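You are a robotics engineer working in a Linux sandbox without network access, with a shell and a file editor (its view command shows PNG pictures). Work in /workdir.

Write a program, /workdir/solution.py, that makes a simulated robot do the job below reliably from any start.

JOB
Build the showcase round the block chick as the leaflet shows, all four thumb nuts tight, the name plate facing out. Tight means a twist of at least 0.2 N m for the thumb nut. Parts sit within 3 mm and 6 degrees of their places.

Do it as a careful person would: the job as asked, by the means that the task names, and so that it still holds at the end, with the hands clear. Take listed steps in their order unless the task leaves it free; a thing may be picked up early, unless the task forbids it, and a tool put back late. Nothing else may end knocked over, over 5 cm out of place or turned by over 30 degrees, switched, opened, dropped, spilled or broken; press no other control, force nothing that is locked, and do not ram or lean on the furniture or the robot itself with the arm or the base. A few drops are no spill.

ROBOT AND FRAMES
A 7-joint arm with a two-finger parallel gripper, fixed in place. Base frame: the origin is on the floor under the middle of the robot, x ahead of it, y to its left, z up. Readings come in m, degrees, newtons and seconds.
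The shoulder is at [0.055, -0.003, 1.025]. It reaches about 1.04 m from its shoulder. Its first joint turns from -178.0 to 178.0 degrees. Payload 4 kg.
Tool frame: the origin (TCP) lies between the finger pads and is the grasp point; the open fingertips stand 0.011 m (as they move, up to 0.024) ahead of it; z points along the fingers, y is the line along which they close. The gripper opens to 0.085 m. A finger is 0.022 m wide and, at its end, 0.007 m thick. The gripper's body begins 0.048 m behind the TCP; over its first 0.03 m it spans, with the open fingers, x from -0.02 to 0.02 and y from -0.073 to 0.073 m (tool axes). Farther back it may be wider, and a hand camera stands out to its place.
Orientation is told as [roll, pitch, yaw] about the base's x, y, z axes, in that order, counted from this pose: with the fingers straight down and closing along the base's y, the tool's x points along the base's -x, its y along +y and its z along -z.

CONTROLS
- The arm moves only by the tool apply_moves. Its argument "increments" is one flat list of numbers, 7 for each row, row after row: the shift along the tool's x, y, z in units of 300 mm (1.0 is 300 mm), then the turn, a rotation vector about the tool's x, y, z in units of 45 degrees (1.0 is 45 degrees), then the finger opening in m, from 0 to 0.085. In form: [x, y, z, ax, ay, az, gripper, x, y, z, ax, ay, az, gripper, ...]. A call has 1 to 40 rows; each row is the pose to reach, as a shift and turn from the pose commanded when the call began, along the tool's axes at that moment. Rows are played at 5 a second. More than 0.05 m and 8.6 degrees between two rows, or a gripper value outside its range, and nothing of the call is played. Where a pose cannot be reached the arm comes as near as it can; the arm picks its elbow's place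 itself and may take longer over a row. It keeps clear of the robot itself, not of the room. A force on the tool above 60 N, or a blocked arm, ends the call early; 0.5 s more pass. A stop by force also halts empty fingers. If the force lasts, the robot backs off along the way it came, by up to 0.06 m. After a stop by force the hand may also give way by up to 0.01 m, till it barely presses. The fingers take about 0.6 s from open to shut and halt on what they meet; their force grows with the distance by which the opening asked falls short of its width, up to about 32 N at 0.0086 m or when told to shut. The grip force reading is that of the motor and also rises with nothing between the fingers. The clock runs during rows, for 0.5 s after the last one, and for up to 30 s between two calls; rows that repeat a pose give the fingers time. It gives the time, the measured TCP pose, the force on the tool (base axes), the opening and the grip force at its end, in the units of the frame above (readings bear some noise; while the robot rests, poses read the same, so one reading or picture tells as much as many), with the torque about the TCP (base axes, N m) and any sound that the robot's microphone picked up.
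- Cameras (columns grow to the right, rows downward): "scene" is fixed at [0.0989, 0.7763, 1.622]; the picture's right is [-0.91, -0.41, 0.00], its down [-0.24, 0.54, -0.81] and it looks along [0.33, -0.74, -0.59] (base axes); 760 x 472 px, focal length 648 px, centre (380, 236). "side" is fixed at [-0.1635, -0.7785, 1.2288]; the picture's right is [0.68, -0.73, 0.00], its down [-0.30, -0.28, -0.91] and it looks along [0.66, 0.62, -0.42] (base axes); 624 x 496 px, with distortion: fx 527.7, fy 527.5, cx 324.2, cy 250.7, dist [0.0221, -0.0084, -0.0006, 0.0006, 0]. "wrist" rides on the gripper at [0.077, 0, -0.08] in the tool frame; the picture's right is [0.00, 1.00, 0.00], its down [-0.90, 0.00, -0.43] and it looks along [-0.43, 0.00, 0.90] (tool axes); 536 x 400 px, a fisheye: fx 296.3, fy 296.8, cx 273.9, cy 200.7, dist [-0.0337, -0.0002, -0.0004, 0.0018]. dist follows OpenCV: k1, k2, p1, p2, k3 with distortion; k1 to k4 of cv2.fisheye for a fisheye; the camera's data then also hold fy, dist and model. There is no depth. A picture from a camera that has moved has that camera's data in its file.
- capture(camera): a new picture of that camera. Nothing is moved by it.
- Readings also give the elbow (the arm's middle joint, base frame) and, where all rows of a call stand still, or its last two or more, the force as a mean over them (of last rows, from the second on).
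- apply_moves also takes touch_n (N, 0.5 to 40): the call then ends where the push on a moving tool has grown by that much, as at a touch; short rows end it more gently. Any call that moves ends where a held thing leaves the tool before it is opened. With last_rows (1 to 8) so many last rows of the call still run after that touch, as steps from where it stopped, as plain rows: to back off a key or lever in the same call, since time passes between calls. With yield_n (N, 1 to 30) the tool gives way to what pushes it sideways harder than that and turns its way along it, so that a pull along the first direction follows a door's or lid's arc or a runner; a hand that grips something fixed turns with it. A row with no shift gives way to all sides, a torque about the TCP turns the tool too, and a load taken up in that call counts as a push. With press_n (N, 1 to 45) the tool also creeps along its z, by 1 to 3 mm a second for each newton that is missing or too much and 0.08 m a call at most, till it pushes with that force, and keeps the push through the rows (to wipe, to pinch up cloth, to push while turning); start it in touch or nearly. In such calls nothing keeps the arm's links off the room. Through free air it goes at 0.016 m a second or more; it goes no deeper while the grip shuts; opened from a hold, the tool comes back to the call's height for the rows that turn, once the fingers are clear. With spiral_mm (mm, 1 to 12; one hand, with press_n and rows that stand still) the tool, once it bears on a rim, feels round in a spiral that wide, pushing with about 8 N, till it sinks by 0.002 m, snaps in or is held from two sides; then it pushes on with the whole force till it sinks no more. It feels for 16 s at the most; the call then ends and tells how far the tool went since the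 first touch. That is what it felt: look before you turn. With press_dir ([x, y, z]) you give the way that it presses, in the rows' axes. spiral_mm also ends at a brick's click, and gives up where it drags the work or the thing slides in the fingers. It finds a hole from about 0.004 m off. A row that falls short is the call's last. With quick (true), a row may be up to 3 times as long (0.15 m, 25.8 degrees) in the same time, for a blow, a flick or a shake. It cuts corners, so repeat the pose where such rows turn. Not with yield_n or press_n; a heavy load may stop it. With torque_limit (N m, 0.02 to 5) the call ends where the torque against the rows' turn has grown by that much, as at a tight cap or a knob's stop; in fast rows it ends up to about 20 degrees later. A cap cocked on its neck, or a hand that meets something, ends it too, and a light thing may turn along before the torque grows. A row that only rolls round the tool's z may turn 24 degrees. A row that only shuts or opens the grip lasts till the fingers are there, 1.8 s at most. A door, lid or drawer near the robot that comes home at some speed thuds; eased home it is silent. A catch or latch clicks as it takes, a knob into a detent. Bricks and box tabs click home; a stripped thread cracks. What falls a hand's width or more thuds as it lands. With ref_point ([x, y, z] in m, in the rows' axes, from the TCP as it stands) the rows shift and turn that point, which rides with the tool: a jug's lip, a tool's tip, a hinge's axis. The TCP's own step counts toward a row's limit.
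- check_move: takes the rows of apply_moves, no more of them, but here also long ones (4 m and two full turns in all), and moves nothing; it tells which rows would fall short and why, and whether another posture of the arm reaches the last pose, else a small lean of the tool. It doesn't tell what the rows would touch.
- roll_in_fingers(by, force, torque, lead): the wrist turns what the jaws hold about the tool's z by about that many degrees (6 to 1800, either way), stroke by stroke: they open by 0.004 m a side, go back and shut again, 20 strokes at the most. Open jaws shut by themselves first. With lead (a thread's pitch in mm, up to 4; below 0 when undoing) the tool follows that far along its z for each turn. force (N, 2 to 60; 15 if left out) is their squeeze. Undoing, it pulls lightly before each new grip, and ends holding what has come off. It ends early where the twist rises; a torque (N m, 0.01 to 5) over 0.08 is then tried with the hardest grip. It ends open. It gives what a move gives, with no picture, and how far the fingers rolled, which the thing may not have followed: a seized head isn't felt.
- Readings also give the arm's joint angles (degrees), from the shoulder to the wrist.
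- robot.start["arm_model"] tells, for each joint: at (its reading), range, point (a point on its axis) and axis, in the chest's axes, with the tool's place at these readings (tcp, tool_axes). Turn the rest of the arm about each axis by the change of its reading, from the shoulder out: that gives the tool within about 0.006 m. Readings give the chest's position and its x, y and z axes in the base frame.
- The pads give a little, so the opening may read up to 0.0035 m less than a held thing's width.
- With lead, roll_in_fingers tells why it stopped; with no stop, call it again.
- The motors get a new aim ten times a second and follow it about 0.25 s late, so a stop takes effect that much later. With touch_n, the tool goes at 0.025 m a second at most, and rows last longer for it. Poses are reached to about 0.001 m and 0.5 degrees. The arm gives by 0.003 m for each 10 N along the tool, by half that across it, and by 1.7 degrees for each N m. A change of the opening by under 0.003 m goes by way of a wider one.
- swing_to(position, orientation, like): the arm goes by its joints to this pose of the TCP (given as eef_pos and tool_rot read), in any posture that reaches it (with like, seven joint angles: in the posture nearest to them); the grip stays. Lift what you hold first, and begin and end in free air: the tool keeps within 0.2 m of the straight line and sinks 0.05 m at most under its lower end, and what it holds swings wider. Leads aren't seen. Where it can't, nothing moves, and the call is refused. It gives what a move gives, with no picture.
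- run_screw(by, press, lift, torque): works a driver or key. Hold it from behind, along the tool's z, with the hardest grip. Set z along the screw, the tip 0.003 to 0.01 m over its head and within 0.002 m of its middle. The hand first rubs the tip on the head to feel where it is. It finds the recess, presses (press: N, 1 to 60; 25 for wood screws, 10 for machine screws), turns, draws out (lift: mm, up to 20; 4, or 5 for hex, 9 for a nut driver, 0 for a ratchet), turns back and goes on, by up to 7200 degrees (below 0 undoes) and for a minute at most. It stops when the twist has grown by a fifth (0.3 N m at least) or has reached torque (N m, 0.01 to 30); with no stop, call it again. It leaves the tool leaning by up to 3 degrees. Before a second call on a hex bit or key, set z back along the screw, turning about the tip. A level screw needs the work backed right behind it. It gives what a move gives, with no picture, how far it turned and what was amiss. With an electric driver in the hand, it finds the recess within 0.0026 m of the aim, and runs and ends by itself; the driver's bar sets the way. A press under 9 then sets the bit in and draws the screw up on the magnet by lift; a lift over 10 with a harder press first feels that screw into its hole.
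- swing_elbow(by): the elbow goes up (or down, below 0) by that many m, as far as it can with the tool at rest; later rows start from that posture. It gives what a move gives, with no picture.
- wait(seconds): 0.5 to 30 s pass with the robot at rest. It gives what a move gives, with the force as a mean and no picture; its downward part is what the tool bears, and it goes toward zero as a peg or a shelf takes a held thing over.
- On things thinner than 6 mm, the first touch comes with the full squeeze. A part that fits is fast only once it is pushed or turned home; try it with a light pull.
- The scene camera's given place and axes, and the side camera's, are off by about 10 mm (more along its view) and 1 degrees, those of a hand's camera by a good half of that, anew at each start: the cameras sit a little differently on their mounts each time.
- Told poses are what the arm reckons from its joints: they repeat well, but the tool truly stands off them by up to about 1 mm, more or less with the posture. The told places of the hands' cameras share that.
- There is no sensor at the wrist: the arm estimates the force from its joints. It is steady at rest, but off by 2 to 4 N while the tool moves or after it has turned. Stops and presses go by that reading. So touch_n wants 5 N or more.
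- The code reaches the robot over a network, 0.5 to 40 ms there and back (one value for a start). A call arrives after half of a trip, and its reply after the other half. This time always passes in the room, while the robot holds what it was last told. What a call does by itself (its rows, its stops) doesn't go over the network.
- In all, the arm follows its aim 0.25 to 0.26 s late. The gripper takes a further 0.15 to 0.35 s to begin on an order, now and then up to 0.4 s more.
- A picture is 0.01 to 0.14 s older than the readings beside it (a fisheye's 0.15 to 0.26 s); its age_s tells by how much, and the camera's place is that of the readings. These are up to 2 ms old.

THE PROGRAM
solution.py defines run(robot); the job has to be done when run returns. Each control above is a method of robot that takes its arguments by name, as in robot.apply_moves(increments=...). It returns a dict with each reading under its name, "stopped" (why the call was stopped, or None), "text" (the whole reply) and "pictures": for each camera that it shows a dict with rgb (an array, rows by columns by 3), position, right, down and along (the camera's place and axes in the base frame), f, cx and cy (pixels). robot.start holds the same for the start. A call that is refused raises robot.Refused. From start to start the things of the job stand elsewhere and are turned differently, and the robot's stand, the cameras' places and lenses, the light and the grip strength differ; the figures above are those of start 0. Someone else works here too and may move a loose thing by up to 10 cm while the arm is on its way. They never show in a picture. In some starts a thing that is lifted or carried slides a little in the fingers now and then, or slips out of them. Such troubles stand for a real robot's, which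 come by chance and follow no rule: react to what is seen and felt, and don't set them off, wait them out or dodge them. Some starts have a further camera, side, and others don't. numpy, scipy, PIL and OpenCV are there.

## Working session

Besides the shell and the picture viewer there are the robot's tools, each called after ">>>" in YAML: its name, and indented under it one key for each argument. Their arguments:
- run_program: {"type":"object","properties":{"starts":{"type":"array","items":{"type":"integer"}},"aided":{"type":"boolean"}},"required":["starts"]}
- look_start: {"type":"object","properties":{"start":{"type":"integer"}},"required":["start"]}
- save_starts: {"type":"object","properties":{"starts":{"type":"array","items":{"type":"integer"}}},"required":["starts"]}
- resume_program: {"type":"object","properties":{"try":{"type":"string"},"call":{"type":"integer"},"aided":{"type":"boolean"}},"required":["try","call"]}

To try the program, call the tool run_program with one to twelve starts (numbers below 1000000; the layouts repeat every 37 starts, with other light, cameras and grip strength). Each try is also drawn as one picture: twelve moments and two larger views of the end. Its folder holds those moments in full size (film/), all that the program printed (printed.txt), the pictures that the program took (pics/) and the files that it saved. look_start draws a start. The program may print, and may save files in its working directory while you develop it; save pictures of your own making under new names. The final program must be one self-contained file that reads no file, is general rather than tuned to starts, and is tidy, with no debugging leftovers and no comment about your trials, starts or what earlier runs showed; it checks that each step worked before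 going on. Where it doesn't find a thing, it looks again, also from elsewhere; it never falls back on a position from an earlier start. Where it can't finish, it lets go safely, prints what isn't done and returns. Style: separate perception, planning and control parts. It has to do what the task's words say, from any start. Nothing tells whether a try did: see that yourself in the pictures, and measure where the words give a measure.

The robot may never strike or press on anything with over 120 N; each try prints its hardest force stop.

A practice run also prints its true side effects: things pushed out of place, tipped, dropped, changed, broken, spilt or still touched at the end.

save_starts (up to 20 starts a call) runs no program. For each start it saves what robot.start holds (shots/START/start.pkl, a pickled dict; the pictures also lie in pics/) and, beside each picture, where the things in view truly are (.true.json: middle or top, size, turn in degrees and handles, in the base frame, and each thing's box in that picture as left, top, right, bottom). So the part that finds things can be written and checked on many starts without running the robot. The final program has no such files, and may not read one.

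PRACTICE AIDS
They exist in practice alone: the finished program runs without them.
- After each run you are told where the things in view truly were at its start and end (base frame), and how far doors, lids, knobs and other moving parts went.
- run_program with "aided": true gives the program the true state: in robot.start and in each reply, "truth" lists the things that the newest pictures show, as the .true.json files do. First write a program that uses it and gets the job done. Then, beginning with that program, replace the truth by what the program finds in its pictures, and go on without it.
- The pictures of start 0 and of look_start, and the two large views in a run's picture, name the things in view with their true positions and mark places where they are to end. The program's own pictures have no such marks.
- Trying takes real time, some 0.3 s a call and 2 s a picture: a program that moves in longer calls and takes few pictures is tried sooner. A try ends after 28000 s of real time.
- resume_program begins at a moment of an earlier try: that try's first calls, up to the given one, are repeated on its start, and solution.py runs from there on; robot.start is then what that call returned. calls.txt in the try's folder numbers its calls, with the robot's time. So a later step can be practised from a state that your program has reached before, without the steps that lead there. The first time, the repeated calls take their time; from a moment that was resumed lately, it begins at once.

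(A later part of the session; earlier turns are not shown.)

```bash
cd /workdir; cat src/30_perception.py
```

```text
# ======================================================================== perception

MAT_COLOUR = np.array([84.0, 106.0, 132.0])
NOMINAL_MAT_HEIGHT = 0.75

# Expected errors of a pose: its shift along (m) and its turn about (degrees) the three axes.
FLAT = (0.01, 0.01, 1e-5, 1e-3, 1e-3, 10)
LOOSE = (0.01, 0.01, 0.005, 15, 15, 15)
NEARLY_FLAT = (0.01, 0.01, 0.001, 0.7, 0.7, 10)
IN_RACK = (0.003, 0.003, 3e-4, 1, 1, 0.5)
ON_BASE = (1e-3, 1e-3, 1e-5, 1e-3, 1e-3, 1)
# The same for a held part, along the tool's axes.
FIRM = (1e-3, 2e-4, 3e-4, 0.2, 0.3, 0.5)
SLID = (1.5e-3, 2e-4, 4e-3, 0.3, 2, 0.7)
HANGING = (2e-3, 1e-3, 4e-3, 2, 5, 1)


class Part:
    """A thing at a pose. riders: the shapes that are mounted on it, each with its pose in the part's frame."""

    def __init__(self, shape, place, riders=(), held=False, fallen=False):
        self.shape, self.pose, self.riders, self.held, self.fallen = shape, place, list(riders), held, fallen
        self.quality, self.edges_seen = 0.0, 0
        self.foot = place[:3, 3]  # where it last stood

    def at(self, place):
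        return Part(self.shape, place, self.riders, self.held, self.fallen)

    @property
    def edges(self):
        return self.shape.held_edges if self.held else self.shape.fallen_edges if self.fallen else self.shape.edges

    @property
    def members(self):
        return [self, *(Part(shape, self.pose @ local) for shape, local in self.riders)]

    @property
    def position(self):
        return self.pose[:3, 3]

    @property
    def middle(self):
        return carry(self.pose, self.shape.height / 2 * UP)

    @property
    def recognised(self):
        return self.quality >= (0.42 if self.riders else self.shape.agreement)

    def merit(self, edges_due):
        """The share of its edges that were found, less where the pose hides some that ought to show."""
        return self.quality * min(1, self.edges_seen / max(1, edges_due))


class Camera:
    """What all pictures of the wrist camera share: the error of its mount and its colour balance."""

    def __init__(self):
        self.mount = np.eye(4)
        self.gains = np.ones(3, np.float32)

    def balance(self, views):
        pixels = np.vstack([view.rgb[view.colour("blue") > 0.9] for view in views])
        if len(pixels) > 1000:
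            self.gains = (MAT_COLOUR / np.median(pixels, 0)).astype(np.float32)
        for view in views:
            view.develop()


class View:
    """A picture of the wrist camera, a fisheye."""

    def __init__(self, picture, camera, opening):
        self.camera, self.rgb = camera, picture["rgb"]
        left, _, right = np.linalg.svd(np.array([picture["right"], picture["down"], picture["along"]], float).T)
        self.told = pose(picture["position"], left @ right)
        self.focal = np.array([picture["f"], picture.get("fy", picture["f"])])
        self.centre = np.array([picture["cx"], picture["cy"]])
        self.distortion = np.array(picture["dist"])
        self.opening = opening
        self.develop()

    @property
    def frame(self):
        return self.told @ self.camera.mount

    def develop(self):
        rgb = np.float32(self.rgb) * self.camera.gains
        self.image = np.dstack([rgb, 400 * (rgb[..., 1] - rgb[..., 2]) / (rgb.sum(2) + 60)])
        self.colours = {}
        self.free = self.clear_of_fingers()

    def clear_of_fingers(self):
        free = np.zeros(self.rgb.shape[:2], np.uint8)
        cv2.circle(free[:-6], tuple(int(c) for c in self.centre), 295, 1, -1)
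        axes = np.array([[0, 1, 0], np.cross(CAMERA_AXIS, [0, 1, 0]), CAMERA_AXIS]).T
        tool = self.told @ inverse(pose(CAMERA_PLACE, axes))
        for corners in hand_corners(self.opening, self.opening)[:4].reshape(-1, 8, 3):
            cv2.fillConvexPoly(free, cv2.convexHull(self.project(carry(tool, corners)).astype(np.int32)), 0)
        return cv2.erode(free, np.ones((7, 7)), borderValue=0).astype(np.float32)

    def project(self, points):
        local = carry(inverse(self.frame), points)
        radius = np.hypot(local[..., 0], local[..., 1]) + 1e-12
        angle = np.arctan2(radius, local[..., 2])
        bent = angle * np.polyval([*self.distortion[::-1], 1], np.minimum(angle, 1.3) ** 2)
        return self.centre + self.focal * local[..., :2] * (bent / radius)[..., None]

    def colour(self, name):
        """How well each pixel has the named colour, from 0 to 1."""
        if name not in self.colours:
            red, green, blue, _ = cv2.split(cv2.GaussianBlur(self.image, (0, 0), 0.6))
            total = red + green + blue + 20
            redness, yellowness = (red - green) / total, (green - blue) / total
            grey = ramp(np.hypot(redness + 0.007, yellowness), 0.04, 0.02)
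            self.colours[name] = {
                "blue": lambda: ramp(yellowness, -0.025, -0.05) * ramp(redness, 0, -0.025),
                "dark": lambda: grey * ramp(total, 460, 380),
                "white": lambda: grey * ramp(total, 360, 440),
                "brown": lambda: ramp(abs(redness - 0.11), 0.07, 0.045) * ramp(abs(yellowness - 0.09), 0.07, 0.05),
                "gold": lambda: ramp(yellowness, 0.1, 0.14) * ramp(yellowness - redness, 0.03, 0.07),
                "red": lambda: ramp(redness - yellowness, 0.1, 0.2),
                "mint": lambda: ramp(redness, -0.01, -0.025) * ramp(yellowness, -0.03, -0.01) * ramp(total, 460, 580),
                "green": lambda: ramp(abs(redness + 0.095), 0.078, 0.05) * ramp(yellowness, -0.03, -0.005) * ramp(total, 250, 330),
            }[name]().astype(np.float32)
        return self.colours[name]


def sample(image, pixels, how=cv2.INTER_LINEAR):
    pixels = np.float32(pixels)
    if pixels.ndim == 2:
        return sample(image, pixels[None], how)[0]
    return cv2.remap(image, pixels[..., 0], pixels[..., 1], how)


def pierced(solids, eye, points, beyond=False):
    """Which of the lines from the eye to the points (or on beyond them) pass through one of the solids."""
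    way = (points - eye + 1e-9)[:, None]
    lower, upper = (solids[:, 0:6:2] - eye) / way, (solids[:, 1:6:2] - eye) / way
    enter, leave = np.minimum(lower, upper).max(2), np.maximum(lower, upper).min(2)
    offset = eye[:2] - (solids[:, 0:4:2] + solids[:, 1:4:2]) / 2
    square = np.sum(way[..., :2] ** 2, 2)
    nearest = -np.sum(way[..., :2] * offset, 2) / square
    spare = nearest ** 2 - (np.sum(offset ** 2, 1) - ((solids[:, 1] - solids[:, 0]) / 2) ** 2) / square
    half = np.where(solids[:, 6] > 0, np.sign(spare) * np.sqrt(abs(spare)), np.inf)
    enter, leave = np.maximum(enter, nearest - half), np.minimum(leave, nearest + half)
    return np.any((enter < leave) & (beyond | (enter < 1)), 1)


def unhidden(view, points, parts):
    eye = view.frame[:3, 3]
    shown = sample(view.free, view.project(points)) > 0.99
    for part in parts:
        if shown.any() and (part.held or not part.shape.clear):
            back = inverse(part.pose)
            shown[shown] = ~pierced(part.shape.solids, carry(back, eye), carry(back, points[shown]))
    return shown


def visible_edges(view, part, others):
    edges, eye = part.edges, carry(inverse(part.pose), view.frame[:3, 3])
    sight = eye - edges[:, :3]
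    first, second = (np.sum(sight * edges[:, k:k + 3], 1) / np.linalg.norm(sight, axis=1) for k in (3, 6))
    shows = (first * second < 0) | ((first > 0) & (edges[:, 13] > 0))
    edges = edges[shows & (np.hypot(first, second) > (0.05 if part.held else 0.25))]
    if len(edges) and part.shape.one_colour:
        edges = edges[~pierced(part.shape.solids, eye, edges[:, :3] + 1.5 * MM * (edges[:, 3:6] + edges[:, 6:9]), True)]
    if len(edges):
        sight = eye - edges[:, :3]
        lifted = edges[:, :3] + 1.5 * MM * sight / np.linalg.norm(sight, axis=1)[:, None] + 0.2 * MM * edges[:, 6:9]
        edges = edges[unhidden(view, carry(part.pose, lifted), {part, *others})]
    return edges


def measure_edges(view, part, others, reach):
    """Seeks the part's edges within reach pixels of where they are expected.

    Gives for each visible sample its point, the pixels that it moves across the edge for each metre
    along the base's axes, and how many pixels off the edge lies (nan where there is none).
    """
    edges = visible_edges(view, part, others)
    if not len(edges):
        return np.zeros((0, 3)), np.zeros((0, 3)), np.zeros(0)
    points, axes = carry(part.pose, edges[:, :3]), part.pose[:3, :3]
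    pixels = view.project(points)
    slopes = np.stack([view.project(points + 1e-5 * step) - pixels for step in np.eye(3)], 2) / 1e-5
    along = np.einsum("nij,nj->ni", slopes, np.cross(edges[:, 3:6], edges[:, 6:9]) @ axes.T)
    along /= np.linalg.norm(along, axis=1)[:, None] + 1e-9
    across = along[:, ::-1] * (-1, 1)
    across *= np.sign(np.einsum("ni,nij,nj->n", across, slopes, edges[:, 6:9] @ axes.T))[:, None]
    steps = np.arange(-reach - 1, reach + 1.01, 0.5)
    line = pixels[:, None] + steps[:, None] * across[:, None]
    profile = sum(sample(view.image, line + k * along[:, None], cv2.INTER_CUBIC) for k in (-1, 0, 1)) / 3
    change, mix, steps = profile[:, :-2] - profile[:, 2:], edges[:, 9:13], steps[1:-1]
    fall = np.where(mix.any(1)[:, None], np.einsum("nsc,nc->ns", change, mix), 0.6 * np.linalg.norm(change, axis=2))
    peaks = (fall[:, 1:-1] >= fall[:, :-2]) & (fall[:, 1:-1] >= fall[:, 2:])
    best = 1 + np.argmax(peaks * fall[:, 1:-1] * np.exp(-0.5 * (steps[1:-1] / reach) ** 2), 1)
    before, peak, after = (fall[np.arange(len(edges)), best + k] for k in (-1, 0, 1))
    offsets = steps[best] + 0.25 * (before - after) / np.minimum(before - 2 * peak + after, -1e-6)
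    found = (peak > 4) & (peak >= before) & (peak >= after)
    return points, np.einsum("ni,nij->nj", across, slopes), np.where(found, offsets, np.nan)


def marks_seen(part, views):
    """How well the part's marks show their colour, from 0 to 1."""
    if not part.shape.marks:
        return 0
    colour, points = part.shape.marks
    points = carry(part.pose, np.array(points) * MM)
    values = np.concatenate([sample(view.colour(colour), view.project(points))[unhidden(view, points, [part])] for view in views])
    return values.sum() / (len(values) + 1)


def lettering(plate, view):
    """The share of dark print on the front of the name plate."""
    x, z = np.meshgrid(np.arange(-26, 26, 0.5), np.arange(9, 24, 0.5))
    face = carry(plate.pose, np.stack([x, 0 * x - 2.3, z], -1) * MM)
    brightness = sample(view.image, view.project(face))[..., :2].sum(2)
    return np.mean(brightness < 0.82 * np.percentile(brightness, 75, axis=0))


def twist(values):
    return pose(values[:3], Rotation.from_rotvec(values[3:6]).as_matrix())


def robust_solution(jacobian, offsets, weights, spread, so_far, scale):
    step = np.zeros(len(spread))
    for _ in range(5):
        weighted = jacobian.T * weights / (1 + ((offsets - jacobian @ step) / scale) ** 2)
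        step = np.linalg.solve(weighted @ jacobian + np.diag(spread ** -2.0), weighted @ offsets - so_far / spread ** 2)
    return step


def fit(parts, views, others=(), errors=FLAT, reaches=(6, 4, 2.5, 2), axes=np.eye(3), calibrate=False):
    """Moves the parts till their edges agree with the pictures, and notes each one's share of edges found.

    errors hold along the given axes. With calibrate, the camera's mount and the parts' common height are fitted too.
    """
    to_radians = np.array([1, 1, 1, *np.radians([1, 1, 1])])
    shared = np.array([0.005] * 3 + [0.01] * 3 + [0.02]) * (1 if calibrate else 1e-6)
    posture = np.array([5e-4] * 3 + [1e-3] * 3) * (1 if len(views) > 1 else 1e-4)
    spread = np.concatenate([np.tile(errors * to_radians, len(parts)), np.tile(posture, len(views)), shared])
    so_far, first_view = np.zeros(len(spread)), 6 * len(parts)
    for reach in reaches:
        rows, owners = [], []
        members = [(p, member) for p, part in enumerate(parts) for member in part.members]
        for p, member in members:
            for v, view in enumerate(views):
                points, slopes, offsets = measure_edges(view, member, [*(each for _, each in members), *others], reach)
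                eye, eye_axes = view.frame[:3, 3], view.frame[:3, :3]
                row = np.zeros((len(points), len(spread) + 2))
                row[:, 6 * p:6 * p + 6] = np.hstack([slopes @ axes, np.cross(points - parts[p].position, slopes) @ axes])
                row[:, -9:-3] = -np.hstack([slopes @ eye_axes, np.cross(points - eye, slopes) @ eye_axes])
                row[:, first_view + 6 * v:first_view + 6 * v + 6] = row[:, -9:-3]
                row[:, -3], row[:, -2], row[:, -1] = slopes[:, 2], offsets, 4 * min(1, 25 / max(1, len(points)))
                rows.append(row)
                owners += [p] * len(points)
        rows, owners = np.vstack(rows), np.array(owners)
        found = rows[np.isfinite(rows[:, -2])]
        step = robust_solution(found[:, :-2], found[:, -2], found[:, -1], spread, so_far, reach / 4)
        step_of_parts = step[:first_view].reshape(-1, 6)
        so_far[:first_view] += step[:first_view]
        so_far[-7:] += step[-7:]
        agree = np.nan_to_num(abs(rows[:, -2] - rows[:, :-2] @ step), nan=9) < 1
        for p, (part, values) in enumerate(zip(parts, step_of_parts)):
            turn = twist(np.concatenate([axes @ values[:3], axes @ values[3:]]))
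            part.pose = pose(part.position + turn[:3, 3] + step[-1] * UP, turn[:3, :3] @ part.pose[:3, :3])
            part.edges_seen = np.sum(owners == p)
            part.quality = agree[owners == p].sum() / max(12, part.edges_seen)
        if calibrate:
            views[0].camera.mount = views[0].camera.mount @ twist(step[-7:-1])


class Map:
    """The table from above: the mean of what the pictures show at a given height over each cell."""

    def __init__(self, views, frame, half, cell=0.002):
        self.views, self.frame, self.cell = views, frame, cell
        x, y = np.meshgrid(*(np.arange(-h, h, cell) for h in half))
        self.cells = carry(frame, np.stack([x, y, 0 * x], -1))
        self.layers = {}

    def layer(self, colour, height):
        if (colour, height) not in self.layers:
            points, total, weight = self.cells + height * MM * UP, 0, 1e-6
            for view in self.views:
                pixels = view.project(points)
                share = sample(view.free, pixels) / np.sum((points - view.frame[:3, 3]) ** 2, 2)
                total, weight = total + share * sample(view.colour(colour), pixels), weight + share
            self.layers[colour, height] = np.float32(total / weight)
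        return self.layers[colour, height]

    def matches(self, shape, count, yaws=None):
        """The poses at which the shape's pattern fits best, with their scores, the best first."""
        half = int((shape.radius + 0.02) / self.cell)
        x, y = np.meshgrid(*[np.arange(-half, half + 1) * self.cell / MM] * 2)
        if yaws is None:
            yaws = np.arange(0, max(1, shape.repeat), np.clip(np.degrees(1.5 * self.cell / shape.radius), 2.5, 15))
        best, best_yaw = np.full(self.cells.shape[:2], -1.0), np.zeros(self.cells.shape[:2])
        for yaw in yaws:
            cos, sin, score = np.cos(np.radians(yaw)), np.sin(np.radians(yaw)), 0
            for colour, height, weight, region in shape.pattern:
                kernel = np.float32(region(cos * x + sin * y, cos * y - sin * x))
                score = score + cv2.filter2D(self.layer(colour, height), -1, kernel * weight / kernel.sum(),
                                             borderType=cv2.BORDER_CONSTANT)
            best_yaw[score > best] = yaw
            best = np.maximum(best, score)
        found = []
        for _ in range(count):
            cell = np.unravel_index(best.argmax(), best.shape)
            found.append((best[cell], upright(self.cells[cell], yaw_of(self.frame) + best_yaw[cell])))
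            best[np.linalg.norm(self.cells - self.cells[cell], axis=2) < 0.022] = -1
        return found


class Volume:
    """The space over the tray: how well the pictures agree that each cell lies in a patch of a shape's colour.

    What the known parts account for is left out.
    """

    CELL = 3 * MM

    def __init__(self, views, tray, shape, known):
        colour, width = shape.patches
        bounds = (-TRAY_HALF[0] - 70, TRAY_HALF[0] + 70), (-TRAY_HALF[1] - 70, TRAY_HALF[1] + 45), (-12, 140)
        axes = [np.arange(low * MM, high * MM, self.CELL) for low, high in bounds]
        self.shape, self.origin = shape, tray @ pose([axis[0] for axis in axes])
        cells = carry(tray, np.stack(np.meshgrid(*axes, indexing="ij"), -1)).reshape(len(axes[0]), -1, 3)
        known = np.vstack([carry(part.pose, part.shape.fallen_edges[:, :3]) for part in known])
        total, weight = 0, 7
        for view in views:
            patches, free = cv2.morphologyEx(view.colour(colour), cv2.MORPH_TOPHAT, np.ones((width, width))), view.free.copy()
            for pixel in view.project(known).astype(int).tolist():
                cv2.circle(free, pixel, 7, 0, -1)
            pixels = view.project(cells)
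            share = sample(free, pixels) / np.sum((cells - view.frame[:3, 3]) ** 2, 2)
            total, weight = total + share * sample(patches, pixels), weight + share
        self.values = np.float32(total / weight).reshape([len(axis) for axis in axes]) ** 2

    def score(self, values, edges, turns, middles):
        """How sharply the colour ends at the edges of the shape's upper faces, at each of the poses."""
        middle, axes = self.shape.height / 2 * UP, turns.as_matrix().transpose(0, 2, 1)
        faces, outwards = np.vstack([edges[:, 3:6], edges[:, 6:9]]), np.vstack([edges[:, 6:9], edges[:, 3:6]])
        contrast = 0
        for sign, offset in ((1, -MM if self.shape.clear else -3 * MM), (-1, 7 * MM)):
            points = (np.tile(edges[:, :3], (2, 1)) - middle + offset * outwards) @ axes + middles[:, None]
            cells = np.moveaxis(np.int32(points / self.CELL + 0.5), -1, 0)
            contrast = contrast + sign * values.flat[np.ravel_multi_index(cells, values.shape, "clip")]
        weights = ramp(axes[..., 2] @ faces.T, *((-0.6, 0.3) if self.shape.clear else (0.2, 0.8)))
        lowest = np.min(axes[..., 2] @ (self.shape.corners - middle).T, 1) + middles[:, 2]
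        return np.sum(weights * contrast, 1) / np.sqrt(weights.sum(1) + 1) * ramp(lowest, -0.01, 0) * ramp(lowest, 0.07, 0.04)

    def matches(self, count):
        """The poses that score best, by a random search that goes on from the best of each round."""
        shape, trials = self.shape, 30000
        edges, middle = RANDOM.permutation(shape.fallen_edges)[:64], shape.height / 2 * UP
        blurred = gaussian_filter(self.values, 1.2)
        odds = np.maximum(blurred - gaussian_filter(self.values, 4), 0).ravel().astype(float) ** 2 + 1e-12
        cells = np.unravel_index(RANDOM.choice(odds.size, trials, p=odds / odds.sum()), blurred.shape)
        turns = Rotation.from_quat(RANDOM.normal(size=(trials, 4)))
        middles = np.transpose(cells) * self.CELL - turns.apply(RANDOM.choice(edges[:, :3], trials) - middle)
        for values, kept, stride in ((blurred, 3000, 10), (blurred, 1000, 5), (self.values, 300, 2.5)):
            scores = self.score(values, edges, turns, middles)
            best = np.argsort(-scores)[:kept]
            turns, middles, scores = turns[best], middles[best], scores[best]
            for _ in range(25):
                steps = RANDOM.normal(size=(kept, 6)) * stride * RANDOM.random((kept, 1))
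                tried = Rotation.from_rotvec(1.5 * steps[:, 3:], degrees=True) * turns, middles + steps[:, :3] * MM
                gain = np.maximum(self.score(values, edges, *tried) - scores, 0)
                turns[gain > 0], middles[gain > 0], scores = tried[0][gain > 0], tried[1][gain > 0], scores + gain
        found = []
        for k in np.argsort(-scores):
            place = self.origin @ pose(middles[k], turns[k].as_matrix()) @ pose(-middle)
            if len(found) < count and all(mismatch(shape, place, other) > 10 * MM for other in found):
                found.append(place)
        return found


def mismatch(shape, first, second):
    """How far apart the corners of a shape are at two poses, whichever corner is taken for which."""
    return cKDTree(carry(first, shape.corners)).query(carry(second, shape.corners))[0].max()


def rough_tray(picture):
    """The tray's pose to within some centimetres, from the blue of its mat in a fixed camera's picture."""
    x, y = np.meshgrid(*[np.arange(-1.1, 1.1, 0.005)] * 2)
    cells = np.stack([x, y, 0 * x + NOMINAL_MAT_HEIGHT], -1)
    local = (cells - picture["position"]) @ np.array([picture["right"], picture["down"], picture["along"]]).T
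    pixels = local[..., :2] / np.maximum(local[..., 2:], 1e-3) * picture["f"] + (picture["cx"], picture["cy"])
    red, green, blue = cv2.split(sample(cv2.GaussianBlur(np.float32(picture["rgb"]), (0, 0), 1), pixels))
    total = red + green + blue + 30
    mat = cells[((blue - red) / total > 0.09) & ((blue - green) / total > 0.03)]
    options = []
    for yaw in np.arange(0, 180, 1.5):
        turned = carry(about("z", -yaw), mat)
        counts = np.histogram2d(turned[:, 0], turned[:, 1], bins=320, range=[(-1.6, 1.6)] * 2)[0]
        size = (TRAY_HALF[1] // 5 - 1, TRAY_HALF[0] // 5)
        cover = cv2.GaussianBlur(cv2.boxFilter(np.float32(counts), -1, size, normalize=False), (0, 0), 1.5)
        middle = np.array(np.unravel_index(cover.argmax(), cover.shape)) * 0.01 - 1.595
        options.append((cover.max(), about("z", yaw) @ pose((*middle, NOMINAL_MAT_HEIGHT))))
    tray = max(options, key=lambda option: option[0])[1]
    return tray if tray[:2, 1] @ tray[:2, 3] > 0 else tray @ about("z", 180)
```

```bash
cd /workdir; cat src/35_scene.py
```

```text
class Scene:
    """What is known of the table: the tray, its holders and the parts."""

    KIT = ((BASE, 1), (LID, 1), (TURNTABLE, 1), (POST, 4), (PANE, 4), (BEARING, 1), (CHICK, 1), (PLATE, 1), (NUT, 4))

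    def __init__(self, tray):
        self.tray = Part(TRAY, tray)
        self.camera = Camera()
        self.calibrated = False
        self.parts, self.holders = [], []
        self.plate_back = tray[:3, 1]  # the way that the back of the name plate is taken to face

    @property
    def base(self):
        return self.all(BASE)[0]

    @property
    def things(self):
        return self.without(None)

    def without(self, part):
        return [self.tray, *self.holders, *(member for other in self.parts if other is not part for member in other.members)]

    def all(self, shape):
        return [part for part in self.parts if part.shape is shape]

    def missing(self):
        return [shape for shape, count in self.KIT if len(self.all(shape)) < count]

    def outside(self, points):
        """How far the points lie outside the mat (below 0: inside)."""
        local = carry(inverse(self.tray.pose), points)[..., :2]
        return np.max(abs(local) - np.array(TRAY_HALF) * MM, -1)

    def ground(self, points):
        return self.tray.position[2] - MAT_OVER_TABLE * MM * (self.outside(points) > 2 * MM)

    def chart(self, views, cell=0.002, height=0.0):
        return Map(views, raised(self.tray.pose, height), np.array(TRAY_HALF) * MM + 0.14, cell)

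    def calibrate(self, views):
        """Finds the tray, and the camera's mount and the mat's height from the big flat parts."""
        self.camera.balance(views)
        chart = Map(views, self.tray.pose, (0.62, 0.38), 0.004)
        self.tray.pose = chart.matches(TRAY, 1, np.arange(-15, 15.1, 1.5))[0][1]
        lid, turntable, base = (Part(shape, chart.matches(shape, 1)[0][1]) for shape in (LID, TURNTABLE, BASE))
        fit([lid, turntable, base], views, reaches=(12, 9, 6, 4, 3, 2), calibrate=True)
        for view in views:
            view.develop()
        self.tray.pose = pose([*self.tray.position[:2], lid.position[2]], self.tray.pose[:3, :3])
        fit([self.tray], views, [lid, turntable, base])
        self.calibrated = self.tray.recognised and sum(part.recognised for part in (lid, turntable, base)) >= 2

    def take_stock(self, views):
        """Finds the parts that are still missing."""
        coarse, fine = self.chart(views, 0.004), self.chart(views)
        for shape, count in self.KIT:
            if len(self.all(shape)) < count:
                self.parts += self.find(shape, count - len(self.all(shape)), coarse if shape.radius > 0.07 else fine)

    def recalibrate(self, views):
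        level = [part for part in self.parts if part.shape not in (NUT, CHICK, PLATE) and self.lies_flat(part)]
        before = level[0].position[2]
        fit(level, views, self.things, reaches=(3, 2, 2), calibrate=True)
        self.tray.pose = raised(self.tray.pose, level[0].position[2] - before)
        for part in self.parts:
            if part not in level:
                part.pose = raised(part.pose, level[0].position[2] - before)
                fit([part], views, self.things, reaches=(3, 2))

    def add_holders(self):
        self.holders = [Part(HOLDERS[part.shape], part.pose) for part in self.parts if part.shape in HOLDERS]

    def lies_flat(self, part):
        return tilt_of(part.pose) < 0.3 and abs(part.position[2] - self.tray.position[2]) < 0.5 * MM

    def find(self, shape, count, chart):
        """Up to count parts of this shape that are not among the known ones."""
        found = []
        for score, place in chart.matches(shape, count + 7):
            if len(found) == count or score < 0.12:
                break
            if self.taken(Part(shape, place), found):
                continue
            turns = (0, 90, 180, 270) if shape in (BASE, CHICK) else (0, 22, 45, 67) if shape is POST else (0,)
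            if shape is PLATE and place[:3, 1] @ self.plate_back < 0:
                turns = (180,)
            part = self.settle(shape, [place @ about("z", turn) for turn in turns], chart.views)
            if part.recognised and not self.taken(part, found):
                found.append(part)
        return found

    def taken(self, part, found=()):
        """Whether a find is only another sight of a known part."""
        for other in [*self.parts, *found]:
            local, bounds = carry(inverse(other.pose), part.middle)[:2], other.shape.solids[:, :4]
            if not other.held and np.all((local > bounds[:, ::2].min(0) - 5 * MM) & (local < bounds[:, 1::2].max(0) + 5 * MM)):
                return True
        return False

    def settle(self, shape, starts, views):
        """The best fit from these starts: standing on the ground, or tipped where that agrees better."""
        def tried(place, errors, reaches):
            part = Part(shape, place)
            fit([part], views, self.things, errors, reaches)
            return part

        def merit(part, edges_due=1):
            return part.merit(edges_due) + 0.4 * marks_seen(part, views)

        def merit_tipped(part):
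            return merit(part, 0.85 * flat.edges_seen)

        middle = pose(shape.height / 2 * UP)
        views = [view for view in views if shape.radius > 0.07 or unhidden(view, (starts[0] @ middle)[None, :3, 3], [])[0]] or views
        flat = max((tried(upright([*place[:2, 3], self.ground(place[:3, 3])], yaw_of(place)), FLAT, (6, 4, 2.5, 2))
                    for place in starts), key=merit)
        if len(views) < 2 or shape in (*HOLDERS, LID):
            return flat
        if shape is BASE:
            tipped = tried(flat.pose, NEARLY_FLAT, (4, 3, 2))
            return tipped if tilt_of(tipped.pose) > 0.5 and tipped.quality > flat.quality + 0.02 else flat
        if flat.quality > shape.agreement + 0.2 and not self.on_rim(flat):
            return flat
        tips = [np.eye(4)] + [about(axis, angle) for axis in "xy" for angle in (-30, 30)]
        starts = [flat.pose @ about("z", turn) @ middle @ tip @ inverse(middle)
                  for turn in ((0, 90, 180, 270) if shape.repeat else (0,)) for tip in tips]
        rough = sorted((tried(place, LOOSE, (8, 5, 3)) for place in starts), key=merit_tipped)
        tipped = max((tried(part.pose, LOOSE, (4, 2.5, 2, 2)) for part in rough[-3:]), key=merit_tipped)
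        return tipped if tilt_of(tipped.pose) > 5 and merit_tipped(tipped) > merit(flat) + 0.04 else flat

    def on_rim(self, part):
        return abs(self.outside(part.position) - 2 * MM) < part.shape.radius + 5 * MM

    def find_again(self, part, views):
        """Gives a part that was lost the pose at which the pictures show it; False if they don't."""
        self.parts.remove(part)
        if part.riders:
            found = self.find_build(part, views)
        elif part.shape.patches:
            found = self.find_tall(part, views)
        else:
            found = self.find(part.shape, 1, self.chart(views))
        self.parts.append(part)
        if found:
            part.pose, part.fallen = found[0].pose, found[0].fallen
        return bool(found)

    def find_tall(self, lost, views):
        """A post or a pane: one that stands or, given many pictures, one that leans or lies anyhow."""
        def tried(place, errors=LOOSE, reaches=(8, 5, 3, 2, 2)):
            part = Part(shape, place, fallen=True)
            fit([part], views, self.things + rims, errors, reaches)
            return part

        def best_of(parts):
            edges_due = 0.8 * max(part.edges_seen for part in parts)
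            return max(parts, key=lambda part: part.merit(edges_due))

        shape, thorough, rims = lost.shape, len(views) > 5, []
        for pane in self.all(PANE) if thorough and shape is PANE else []:
            pane.pose = best_of([tried(pane.pose @ about("x", lean), IN_RACK, (3, 2, 2)) for lean in (0, 4, -4)]).pose
        rims = [Part(PANE_RIM, pane.pose) for pane in self.all(PANE)]
        standing = self.find(shape, 1, self.chart(views))
        starts = [part.pose for part in standing]
        if thorough:
            tips = [about("z", turn) @ about("x", 22) @ about("z", spin - turn) for turn in range(0, 360, 45) for spin in (0, 45)]
            tops = [place for _, place in self.chart(views).matches(shape, 8) if shape is POST and not self.taken(Part(shape, place))]
            starts += [pivoted(place, tip, shape.height * UP) for place in tops[:1] for tip in tips]
            starts += Volume(views, self.tray.pose, shape, [each for part in self.parts for each in part.members]).matches(6)
        if not starts:
            return []
        best = best_of([tried(place) for place in starts])
        for _ in range(12 * thorough):
            nudge = twist(RANDOM.normal(size=6) * np.repeat([3 * MM, 0.07], 3))
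            best = best_of([best, tried(pivoted(best.pose, nudge, shape.height / 2 * UP), reaches=(5, 3, 2, 2))])
        ends = [best.pose, pivoted(best.pose, about("x", 180), shape.height / 2 * UP)]
        best.pose = min(ends, key=lambda place: np.linalg.norm((place[:3, 3] - lost.foot) * (1, 1, 8)))
        if standing and mismatch(shape, standing[0].pose, best.pose) < 8 * MM:
            return standing
        return [best] if thorough and best.quality > 0.5 else []

    def find_build(self, base, views):
        """The base with what is mounted on it, sought by the lid where that is on."""
        shape, local = next((rider for rider in base.riders if rider[0] is LID), (BASE, np.eye(4)))
        trials = [base.at(place @ about("z", turn) @ inverse(local))
                  for _, place in self.chart(views, 0.004, local[2, 3]).matches(shape, 2) for turn in range(0, 360, 90)]
        for trial in trials:
            fit([trial], views, self.things, FLAT, (9, 6, 4, 2.5, 2))
        best = max(trials, key=lambda trial: trial.quality)
        return [best] if best.recognised else []

    def confirm(self, part, view):
        """Follows the part in a new picture; False if it isn't about where it was."""
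        trial = part.at(part.pose)
        fit([trial], [view], self.without(part), FLAT, (8, 5, 3, 2, 2))
        if trial.recognised and distance(trial.pose, part.pose) < 8 * MM:
            part.pose = trial.pose
            return True
        return False

    def sight(self, shape, local, view):
        """The pose at which the picture shows a shape that is to be at this place on the base; None if it doesn't."""
        place = self.base.pose @ local
        others = [thing for thing in self.things if thing.shape is not shape or distance(thing.pose, place) > 10 * MM]
        trials = [Part(shape, place @ pose((x * MM, y * MM, 0))) for x, y in ((0, 0), (2, 0), (0, 2), (-2, 0), (0, -2))]
        for trial in trials:
            fit([trial], [view], others, ON_BASE, (4, 3, 2, 2))
        best = max(trials, key=lambda trial: trial.quality - 0.04 * distance(trial.pose, place) / MM)
        return best.pose if best.recognised and distance(best.pose, place) < 3.5 * MM else None

    def locate(self, seat, view):
        """The seat's pose as the picture shows it: by the things that guide the part in, else by the whole build."""
        place = self.by_guides(seat, view)
        if place is None and self.confirm(self.base, view):
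            place = self.by_guides(seat, view)
            return self.base.pose @ seat.local if place is None else place
        return place

    def by_guides(self, seat, view):
        sights = [(self.sight(shape, local, view), (self.base.pose @ local)[:3, 3]) for shape, local in seat.guides]
        pairs = np.array([(expected, seen[:3, 3]) for seen, expected in sights if seen is not None])
        if not len(pairs):
            return None
        middles = pairs.mean(0)
        before, after = (pairs - middles).transpose(1, 0, 2)
        turn = np.degrees(np.sum(np.cross(before, after)[:, 2]) / (np.sum(before ** 2) + 1e-9))
        return upright(middles[1], turn) @ shifted(self.base.pose @ seat.local, -middles[0])


def see_in_hand(part, view, tool, others=()):
    """The pose of a held part, which may have slid or turned between the pads; None if it can't be made out."""
    def tried(drop, turn, errors, reaches=(9, 6, 4, 2.5, 2, 2)):
        pads = backed(tool, -0.01)
        trial = part.at(raised(pads @ about("y", turn) @ inverse(pads) @ part.pose, -drop))
        fit([trial], [view], others, errors, reaches, tool[:3, :3])
        return trial

    def merit(trial):
        moved = distance(trial.pose, part.pose) / MM + np.linalg.norm(turn_between(trial.pose, part.pose))
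        risen = max(0, trial.position[2] - part.position[2]) / MM
        return trial.merit(0.8 * firm.edges_seen) - 0.002 * moved - 0.02 * risen

    firm = best = tried(0, 0, FIRM, (5, 3, 2, 2))
    drops = np.arange(0, min(33, part.shape.height / MM), 4)
    for enough, errors, turns in ((0.88, SLID, (0,)), (0.65, HANGING, range(-24, 25, 6))):
        if merit(best) < enough and part.shape is not NUT:
            slid = max((tried(drop * MM, turn, errors) for drop in drops for turn in turns), key=merit)
            best = slid if merit(slid) > merit(best) + 0.1 else best
    return best.pose if merit(best) > 0.45 else None
```

```bash
cd /workdir; cat src/40_planning.py
```

```text
# ======================================================================== planning

SHOULDER = np.array([0.06, 0.0, 1.0248])
UPPER_ARM, FOREARM, WRIST_TO_TCP = 0.4208, 0.3145, 0.3095
NEAREST, FARTHEST = 0.255, 0.729  # the wrist's distance from the shoulder
DOWN = about("y", 180)
STAND_OFF = 0.06
HEADROOM = 0.015
LEAFLET_FOOT, LEAFLET_SLOPE = 0.185, 60  # the space behind the tray in which the leaflet may stand
LEANS = (0, 10, -10, 20, -20, 30, -30, 40, -40)
ALL_ROUND, SQUARE = range(0, 360, 15), range(0, 360, 90)
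STEEPEST = 76  # the most that the hand tilts to stand a fallen part up
NOTHING = np.zeros((0, 3))
PAD = np.array([(x, 0, z) for x in range(-10, 11, 2) for z in range(-35, 0, 2)]) * MM  # a point for each 4 square mm, from the tip


def tool_pose(position, heading, lean=0):
    """The hand points down, with its camera opposite to the heading; it leans away from the camera's side."""
    return upright(position, heading) @ DOWN @ about("y", lean)


def wrist_of(tool):
    return backed(tool, WRIST_TO_TCP)[:3, 3] - SHOULDER


def azimuth_of(tool):
    x, y, _ = wrist_of(tool)
    return np.degrees(np.arctan2(y, x))


def roll_of(tool):
    """About the angle that the last joint has at this pose."""
    return wrap(yaw_of(tool) - azimuth_of(tool) + 180)


def in_reach(tool):
    wrist = wrist_of(tool)
    span, azimuth = np.linalg.norm(wrist), np.arctan2(wrist[1], wrist[0])
    if not NEAREST < span < FARTHEST:
        return False
    rise = np.arcsin(wrist[2] / span) - np.arccos((span ** 2 + FOREARM ** 2 - UPPER_ARM ** 2) / (2 * span * FOREARM))
    forearm = np.array([np.cos(rise) * np.cos(azimuth), np.cos(rise) * np.sin(azimuth), np.sin(rise)])
    return forearm @ tool[:3, 2] > np.cos(np.radians(114))


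def reaching(tool, pivot):
    """The pose, tilted about a point of the tool frame as far as it takes to bring a far wrist into reach."""
    tilted = tool
    for _ in range(6):
        excess = np.linalg.norm(wrist_of(tilted)) - FARTHEST
        if excess < 0:
            break
        frame = upright(carry(tool, pivot), azimuth_of(tilted))
        tilted = frame @ about("y", -min(2.5, np.degrees((excess + 0.3 * MM) / WRIST_TO_TCP))) @ inverse(frame) @ tilted
    return tilted


def stand_off(tool):
    return reaching(backed(tool, STAND_OFF), np.zeros(3))


def viewpoint(target, heading, lean, height):
    """A pose in reach from which the camera looks at the target, or as near to it as can be."""
    for pull in np.arange(0, 0.3, 0.01):
        tool = tool_pose(target, heading, lean)
        sight = tool[:3, :3] @ CAMERA_AXIS
        tool = shifted(tool, sight * height / sight[2] - tool[:3, :3] @ CAMERA_PLACE)
        outward = wrist_of(tool) * (1, 1, 0)
        tool = shifted(tool, -pull * outward / np.linalg.norm(outward))
        excess = roll_of(tool) - np.clip(roll_of(tool), -155, 155)
        if in_reach(tool) and abs(excess) < 5:
            break
        heading -= excess
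    return tool


def steps(start, goal, length=0.045, angle=8.0):
    count = int(np.ceil(max(distance(start, goal) / length, np.linalg.norm(turn_between(start, goal)) / angle, 1e-6)))
    return [blend(start, goal, (k + 1) / count) for k in range(count)]


def swung(frame, angle, centre):
    """The pose turned about the vertical through a point."""
    return upright(centre, angle) @ shifted(frame, -centre)


class Grip:
    """How a shape may be held: the width between the pads, and the choices, the best first, of the fingertips' height
    over its underside, the hand's heading, its lean about the closing line, and its offset sideways (mm, degrees)."""

    def __init__(self, shape, width, tips, headings, leans=LEANS, offsets=(0,)):
        self.shape, self.width, self.headings = shape, width * MM, headings
        self.released = min(WIDEST, self.width + 12 * MM)
        self.styles = sorted(
            ((1 if shape in (PANE, PLATE) else 8) * rank + 0.06 * abs(lean) + 0.15 * abs(offset) + 0.15 * (18 - play),
             min(WIDEST, self.width + play * MM), height * MM, lean, offset * MM)
            for rank, height in enumerate(tips) for lean in leans for offset in offsets for play in (18, 9))

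    def grasp(self, heading, tips, lean, offset):
        """The tool's pose in the part's frame."""
        depth = np.clip((self.shape.height - tips) / 2, 8 * MM, 18 * MM)
        height = tips + FINGER_HALF_WIDTH * abs(np.sin(np.radians(lean))) + depth * np.cos(np.radians(lean))
        return backed(about("z", heading) @ tool_pose((offset, 0, height), 0, lean), tip_lead(self.width) - depth)


GRIPS = {grip.shape: grip for grip in (
    Grip(BASE, 8, [25], SQUARE, (0,)),
    Grip(BEARING, 41, [2.5, 8.2], ALL_ROUND, offsets=(0, 5, -5)),
    Grip(TURNTABLE, 45.5, [8.2], ALL_ROUND, LEANS[:7]),
    Grip(CHICK, 24.5, [35.5], (90, 270)),
    Grip(POST, 22, [66], SQUARE),
    Grip(PANE, 4, [67, 52], (0, 180), LEANS[:5]),
    Grip(LID, 33, [15], SQUARE, (0, 10, 20)),
    Grip(NUT, 26.4, [3, 8.2], ALL_ROUND, offsets=(0, 4, -4, 7, -7)),
    Grip(PLATE, 72, [11, 17], (90,), range(0, -31, -5), (0, -4, -7)))}


class Seat:
    """A part's place on the base (mm, degrees), how far over it the part begins to enter, and the things that guide it."""

    def __init__(self, place, depth, guides=(), yaw=0):
        self.local, self.depth = upright(np.array(place) * MM, yaw), depth * MM
        self.guides = [(shape, pose(np.array(at) * MM)) for shape, at in guides]


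ROD_TIPS = [(ROD_TIP, (x, y, ROD_TOP)) for x, y in ROD_PLACES]
POSTS = [(POST, (x, y, 18)) for x, y in ROD_PLACES]
LEAFLET = [
    (BEARING, [Seat((0, 0, 21.5), 19.5)]),
    (TURNTABLE, [Seat((0, 0, 32), 9.5)]),
    (CHICK, [Seat((0, 0, 50), 8.5, [(TURNTABLE, (0, 0, 32))])]),
    (POST, [Seat(POSTS[k][1], 116, [ROD_TIPS[k]]) for k in range(4)]),
    (PANE, [Seat((*np.add(ROD_PLACES[k], ROD_PLACES[k - 1]) / 2, 22), 96, [POSTS[k], POSTS[k - 1]], 90 * (k + 1)) for k in range(4)]),
    (LID, [Seat((0, 0, 118), 16, ROD_TIPS)]),
    (NUT, [Seat((*ROD_PLACES[k], 132), 1.7, [ROD_TIPS[k]]) for k in range(4)]),
    (PLATE, [Seat((0, SLOT_Y, 18), 8, [(SLOT, (0, 0, 0))])])]


class Room:
    """Where the hand can be among the given things."""

    def __init__(self, scene, things):
        self.scene = scene
        self.points = np.vstack([carry(thing.pose, thing.shape.skin) for thing in things if not thing.held])
        self.ceiling = max(self.points[:, 2].max(), scene.tray.position[2] + ROD_TOP * MM) + HEADROOM
        self.costs, self.patches = {}, {}

    def over(self, tool, load=NOTHING):
        """The pose, raised till the hand and its load (points in the tool frame) pass over everything."""
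        lowest = carry(tool, np.vstack([hand_corners(0, 0).reshape(-1, 3), load]))[:, 2].min()
        return reaching(raised(tool, max(0, self.ceiling - lowest)), foot_of(load))

    def near(self, position):
        cell = tuple(np.round(position[:2] / 0.04))
        if cell not in self.patches:
            self.patches[cell] = self.points[np.linalg.norm(self.points[:, :2] - np.multiply(cell, 0.04), axis=1) < 0.21]
        return self.patches[cell]

    def crowding(self, tool, opening, width):
        """0 with ample room round the hand; infinite where it would touch something."""
        corners = carry(tool, hand_corners(opening, width))
        heights = (corners[..., 2] - self.scene.ground(corners)).min(1)
        if heights.min() < MM:
            return np.inf
        points = self.near(backed(tool, 0.1)[:3, 3])
        points = carry(inverse(tool), points[points[:, 2] > corners[..., 2].min() - MM])
        points[:, 1] = abs(points[:, 1])
        points = points[(abs(points[:, 0] - 0.025) < 0.095) & (points[:, 1] < 0.09) & (points[:, 2] < 0.031)]
        gaps = []
        for bounds in hand_boxes(opening, width):
            gaps.append(np.sqrt(np.sum((points - np.clip(points, bounds[::2], bounds[1::2])) ** 2, 1).min(initial=1)))
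            if gaps[-1] < (MM if len(gaps) <= 2 else 2 * MM):
                return np.inf
        fingers, body = min(gaps[:2]), min(*gaps[2:], *heights[2:])
        _, behind, height = carry(inverse(self.scene.tray.pose), corners[3:].reshape(-1, 3)).T
        intrusion = np.max(behind - LEAFLET_FOOT - height / np.tan(np.radians(LEAFLET_SLOPE)))
        return 4 * (ramp(fingers, 7 * MM, MM) ** 2 + ramp(body, 16 * MM, 2 * MM) ** 2 + (max(0, intrusion + 0.01) / 0.03) ** 2)

    def cost(self, tool, opening, width, load, rise=0.025):
        """The cost of taking or leaving a load at this pose, which it has to move straight to from a height of rise."""
        key = (np.round(tool, 5) + 0.0).tobytes(), opening
        if key not in self.costs:
            cost = self.crowding(tool, opening, width) if in_reach(tool) else np.inf
            if cost < np.inf:
                entry = reaching(raised(tool, rise), foot_of(load))
                cost += 1.5 * np.linalg.norm(turn_between(tool, entry)) + ramp(abs(roll_of(tool)), 145, 180)
                cost += 0 if in_reach(entry) and in_reach(self.over(tool, load)) else np.inf
            self.costs[key] = cost
        return self.costs[key]

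    def route(self, start, roll, goal, load):
        """Rows up from the start, across over everything, and down to the goal; roll is the last joint's angle."""
        if np.linalg.norm(goal[:2, 3] - start[:2, 3]) < 5 * MM and np.linalg.norm(turn_between(start, goal)) < 5:
            return steps(start, goal, 0.02)
        first, last = self.over(start, load), self.over(goal, load)
        turn = roll_of(goal) - roll + wrap(azimuth_of(goal) - azimuth_of(start))
        turn += wrap(yaw_of(goal) - yaw_of(start) - turn)
        unturned = swung(last, -turn, last[:3, 3])
        angle = np.hypot(turn, np.linalg.norm(turn_between(first, unturned)))
        count = int(max(distance(first, last) / 0.044, angle / 8)) + 1
        across = [blend(first, unturned, (k + 1) / count) for k in range(count)]
        across = [self.over(swung(tool, turn * (k + 1) / count, tool[:3, 3]), load) for k, tool in enumerate(across)]
        up = steps(start, first) + [first] if distance(start, first) > MM else []
        return up + across + ([last] + steps(last, goal) if distance(last, goal) > MM else [])

    def free_spots(self, part):
        """Places on the mat where the part can stand with room all round, the nearest first."""
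        u, v = np.meshgrid(*(np.arange(-half + 45, half - 44, 15) * MM for half in TRAY_HALF))
        spots = carry(self.scene.tray.pose, np.stack([u.ravel(), v.ravel(), 0 * u.ravel()], 1))
        room = cKDTree(self.points[:, :2]).query(spots[:, :2])[0] - part.shape.radius
        worth = np.minimum(room, 0.05) - 0.05 * np.linalg.norm(spots - part.position, axis=1)
        return [spots[k] for k in np.argsort(-worth) if room[k] > 0.01 and in_reach(tool_pose(spots[k] + 0.03 * UP, 0))][:3]


def load_of(shape, grasp):
    """The corners of a held shape, in the tool frame."""
    return carry(inverse(grasp), shape.corners)


def foot_of(load):
    """The middle of the load's farthest end, in the tool frame."""
    return load[load[:, 2] > load[:, 2].mean()].mean(0) if len(load) else np.zeros(3)


def footing(scene, part):
    """The pose by which a part is grasped: a flat round one is taken as lying on the ground, square to the tray."""
    if part.shape in (NUT, BEARING):
        return upright([*part.middle[:2], scene.ground(part.middle)], yaw_of(scene.tray.pose))
    return part.pose


def turns_of(shape):
    """The turns about its upright axis that leave a part the same."""
    return [about("z", angle) for angle in range(0, 360, 360 if shape is PLATE else shape.repeat or 15)]


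def best_placing(room, grip, grasp, targets, roll):
    """Of the targets, rows (pose, rise), the cheapest to leave the part at: its cost, its number and the turn."""
    load, best = load_of(grip.shape, grasp), (np.inf, None, None)
    for number, (place, rise) in enumerate(targets):
        for turn in turns_of(grip.shape):
            tool = place @ turn @ grasp
            cost = room.cost(tool, grip.released, grip.width, load, rise) + abs(roll_of(tool) - roll) / 300
            if grip.shape is NUT and rise:
                cost += abs(roll_of(tool) - 140) / 100
            if grip.shape is PLATE and rise:
                cost += max(room.crowding(raised(tool, beside_lid), grip.width, grip.width) for beside_lid in (0.07, 0.08))
            if cost < best[0]:
                best = cost, number, turn
    return best


def best_grasp(room, part, targets, roll, plain=False):
    """The cheapest way to take the part to one of the targets: its cost, the grasp and the opening."""
    grip, place, best = GRIPS[part.shape], footing(room.scene, part), (np.inf, None, None)
    for price, opening, tips, lean, offset in grip.styles:
        if price >= best[0] or (plain and (lean or tips > grip.styles[0][2])):
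            continue
        options, unturned = [], grip.grasp(0, tips, lean, offset)
        for heading in grip.headings:
            grasp = about("z", heading) @ unturned
            cost = room.cost(place @ grasp, opening, grip.width, load_of(part.shape, grasp))
            if cost < best[0]:
                roll_there = roll_of(place @ grasp)
                cost += price + abs(roll_there - roll) / 300 + 0.02 * tilt_of(place @ grasp @ DOWN)
                options.append((cost, roll_there, grasp))
        for cost, roll_there, grasp in sorted(options, key=lambda option: option[0])[:3]:
            if cost < best[0]:
                cost += best_placing(room, grip, grasp, targets, roll_there)[0]
                best = min(best, (cost, grasp, opening), key=lambda option: option[0])
    return best


def tilt_price(tilt):
    return 0.02 * tilt + 4 * ramp(tilt, 40, STEEPEST) ** 2 if tilt <= STEEPEST else np.inf


def pinch(grip, figures):
    """A way to take a fallen part, from five figures between -1 and 1: where round its outline the fingers cross it,
    their lean, how far askew to its faces they come, how deep they go, and how wide they open.

    Gives the price, the tool's pose in the part's frame before and after the part has come round to the pads, and the opening.
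    """
    shape, half, lead = grip.shape, grip.shape.solids[0, 1], tip_lead(grip.width)
    along, lean, askew = figures[:3] * (half + 0.05, STEEPEST, 60 * shape.clear)
    depth, play = np.interp(figures[3], (-1, 0, 1), (0.006, 0.014, 0.034)), np.interp(figures[4], (-1, 0, 1), (0.005, 0.013, 0.03))
    crossing = tool_pose((np.clip(along, -half, half), 0, shape.height - max(0, abs(along) - half)), 0, lean)
    slant = np.radians(askew)
    before = crossing @ about("x", askew) @ pose((0, depth * np.tan(slant) / 2, depth - lead))
    after = backed(crossing, lead - depth * (1 + 1 / np.cos(slant)) / 2)
    pad = carry(backed(after, -lead), PAD)
    bearing = np.sum((abs(pad[:, 0]) < half) & (pad[:, 2] < shape.height))
    price = 7 * ramp(bearing, 110, 25) ** 2 + 0.1 * abs(askew) + tilt_price(abs(lean)) if bearing > 25 else np.inf
    return price, before, after, grip.width / np.cos(slant) + depth * abs(np.tan(slant)) + play


def best_pinch(scene, part, targets):
    """The cheapest way found to stand a fallen part up at one of the targets: the pose that it is taken to have,
    the grasps before and after it has come round, and the opening; None if there is no way."""
    grip, room, itself, everything = GRIPS[part.shape], Room(scene, scene.without(part)), Room(scene, [part]), Room(scene, scene.things)
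    places = [(price, end @ turn) for turn in turns_of(part.shape)
              for price, end in ((0, part.pose), (2, pivoted(part.pose, about("x", 180), part.shape.height / 2 * UP)))]

    def costs(price, place, figures):
        more, before, after, opening = pinch(grip, figures)
        tool = place @ before
        yield price + more + tilt_price(tilt_of(tool @ DOWN)) + 4 * ramp(abs(roll_of(tool)), 110, 170)
        yield itself.crowding(tool, opening, opening)
        yield room.cost(tool, opening, grip.width, load_of(part.shape, before))
        yield from (0.3 * everything.crowding(raised(stand_off(tool), rise), opening, opening) for rise in (0, 0.03, 0.06))
        yield best_placing(room, grip, after, targets, roll_of(tool))[0]

    best = []
    for trial in range(16000):
        if best and trial > 12000:
            _, k, figures = best[RANDOM.integers(len(best))]
            figures = np.clip(figures + RANDOM.normal(size=5) * 0.2 * RANDOM.random(), -1, 1)
        else:
            k, figures = RANDOM.integers(len(places)), RANDOM.uniform(-1, 1, 5)
        total, bound = 0, best[-1][0] if len(best) == 8 else np.inf
        if all((total := total + cost) < bound for cost in costs(*places[k], figures)):
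            best = sorted([*best, (total, k, figures)], key=lambda option: option[0])[:8]
    best_pinch.cost = best[0][0] if best else None
    return (places[best[0][1]][1], *pinch(grip, best[0][2])[1:]) if best else None


def spot_targets(room, part):
    """Where a part can be left: a pane in an empty rack, another part on a free spot."""
    if part.shape is PANE:
        others = [pane.middle for pane in room.scene.all(PANE) if pane is not part]
        return [(holder.pose, 0.02) for holder in room.scene.holders if holder.shape is HOLDERS[PANE]
                and all(np.linalg.norm((middle - holder.position)[:2]) > 0.04 for middle in others)]
    yaws = range(0, 360, 45) if part.shape.repeat else [0]
    return [(upright(spot, yaw_of(room.scene.tray.pose) + yaw), 0) for spot in room.free_spots(part) for yaw in yaws]


def finished_case(base):
    return [Part(BASE, base)] + [Part(shape, base @ seat.local) for shape, seats in LEAFLET[3:7] for seat in seats]


def gap_to_base(base, thing):
    """How far a thing stays from the outline of the base at this pose."""
    points, outline = carry(inverse(base) @ thing.pose, thing.shape.skin)[:, :2], BASE.solids[0]
    return np.min(np.max(np.maximum(outline[0:4:2] - points, points - outline[1:4:2]), 1))


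def best_base_place(scene):
    """Where to slide the base, by 4 cm at most, so that all rods are in reach and the hand can get at the name plate.

    Gives the pose and the small parts that lie in the way.
    """
    base, plate, options = scene.base, scene.all(PLATE)[0], []
    gaps = {thing: gap_to_base(base.pose, thing) for thing in scene.without(base)}
    gaps = {thing: min(gap - MM, 14 * MM) for thing, gap in gaps.items() if gap < 0.06}
    for length, angle in [(0, 0)] + [(length, angle) for length in (20, 29, 38) for angle in range(0, 360, 20)]:
        place = shifted(base.pose, carry(about("z", yaw_of(scene.tray.pose) + angle), [length * MM, 0, 0]))
        in_the_way = [thing for thing, gap in gaps.items() if gap_to_base(place, thing) < gap]
        if all(thing.shape in (NUT, BEARING, CHICK) for thing in in_the_way):
            span = max(np.linalg.norm(wrist_of(tool_pose(carry(place, np.array([x, y, 165]) * MM), 0))) for x, y in ROD_PLACES)
            cost = 1.5 * len(in_the_way) + (0.5 + length / 60) * (length > 0) + (max(0, span - 0.69) / 0.016) ** 2
            options.append((cost, place, in_the_way))
    slot, best = dict(LEAFLET)[PLATE][0], (np.inf, base.pose, [])
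    for cost, place, in_the_way in sorted(options, key=lambda option: option[0]):
        if cost + 3.3 < best[0]:
            room = Room(scene, [scene.tray, *scene.holders, *finished_case(place)])
            cost += min(50, best_grasp(room, plate, [(place @ slot.local, slot.depth)], 0)[0])
            best = min(best, (cost, place, in_the_way), key=lambda option: option[0])
    return best[1:]
```

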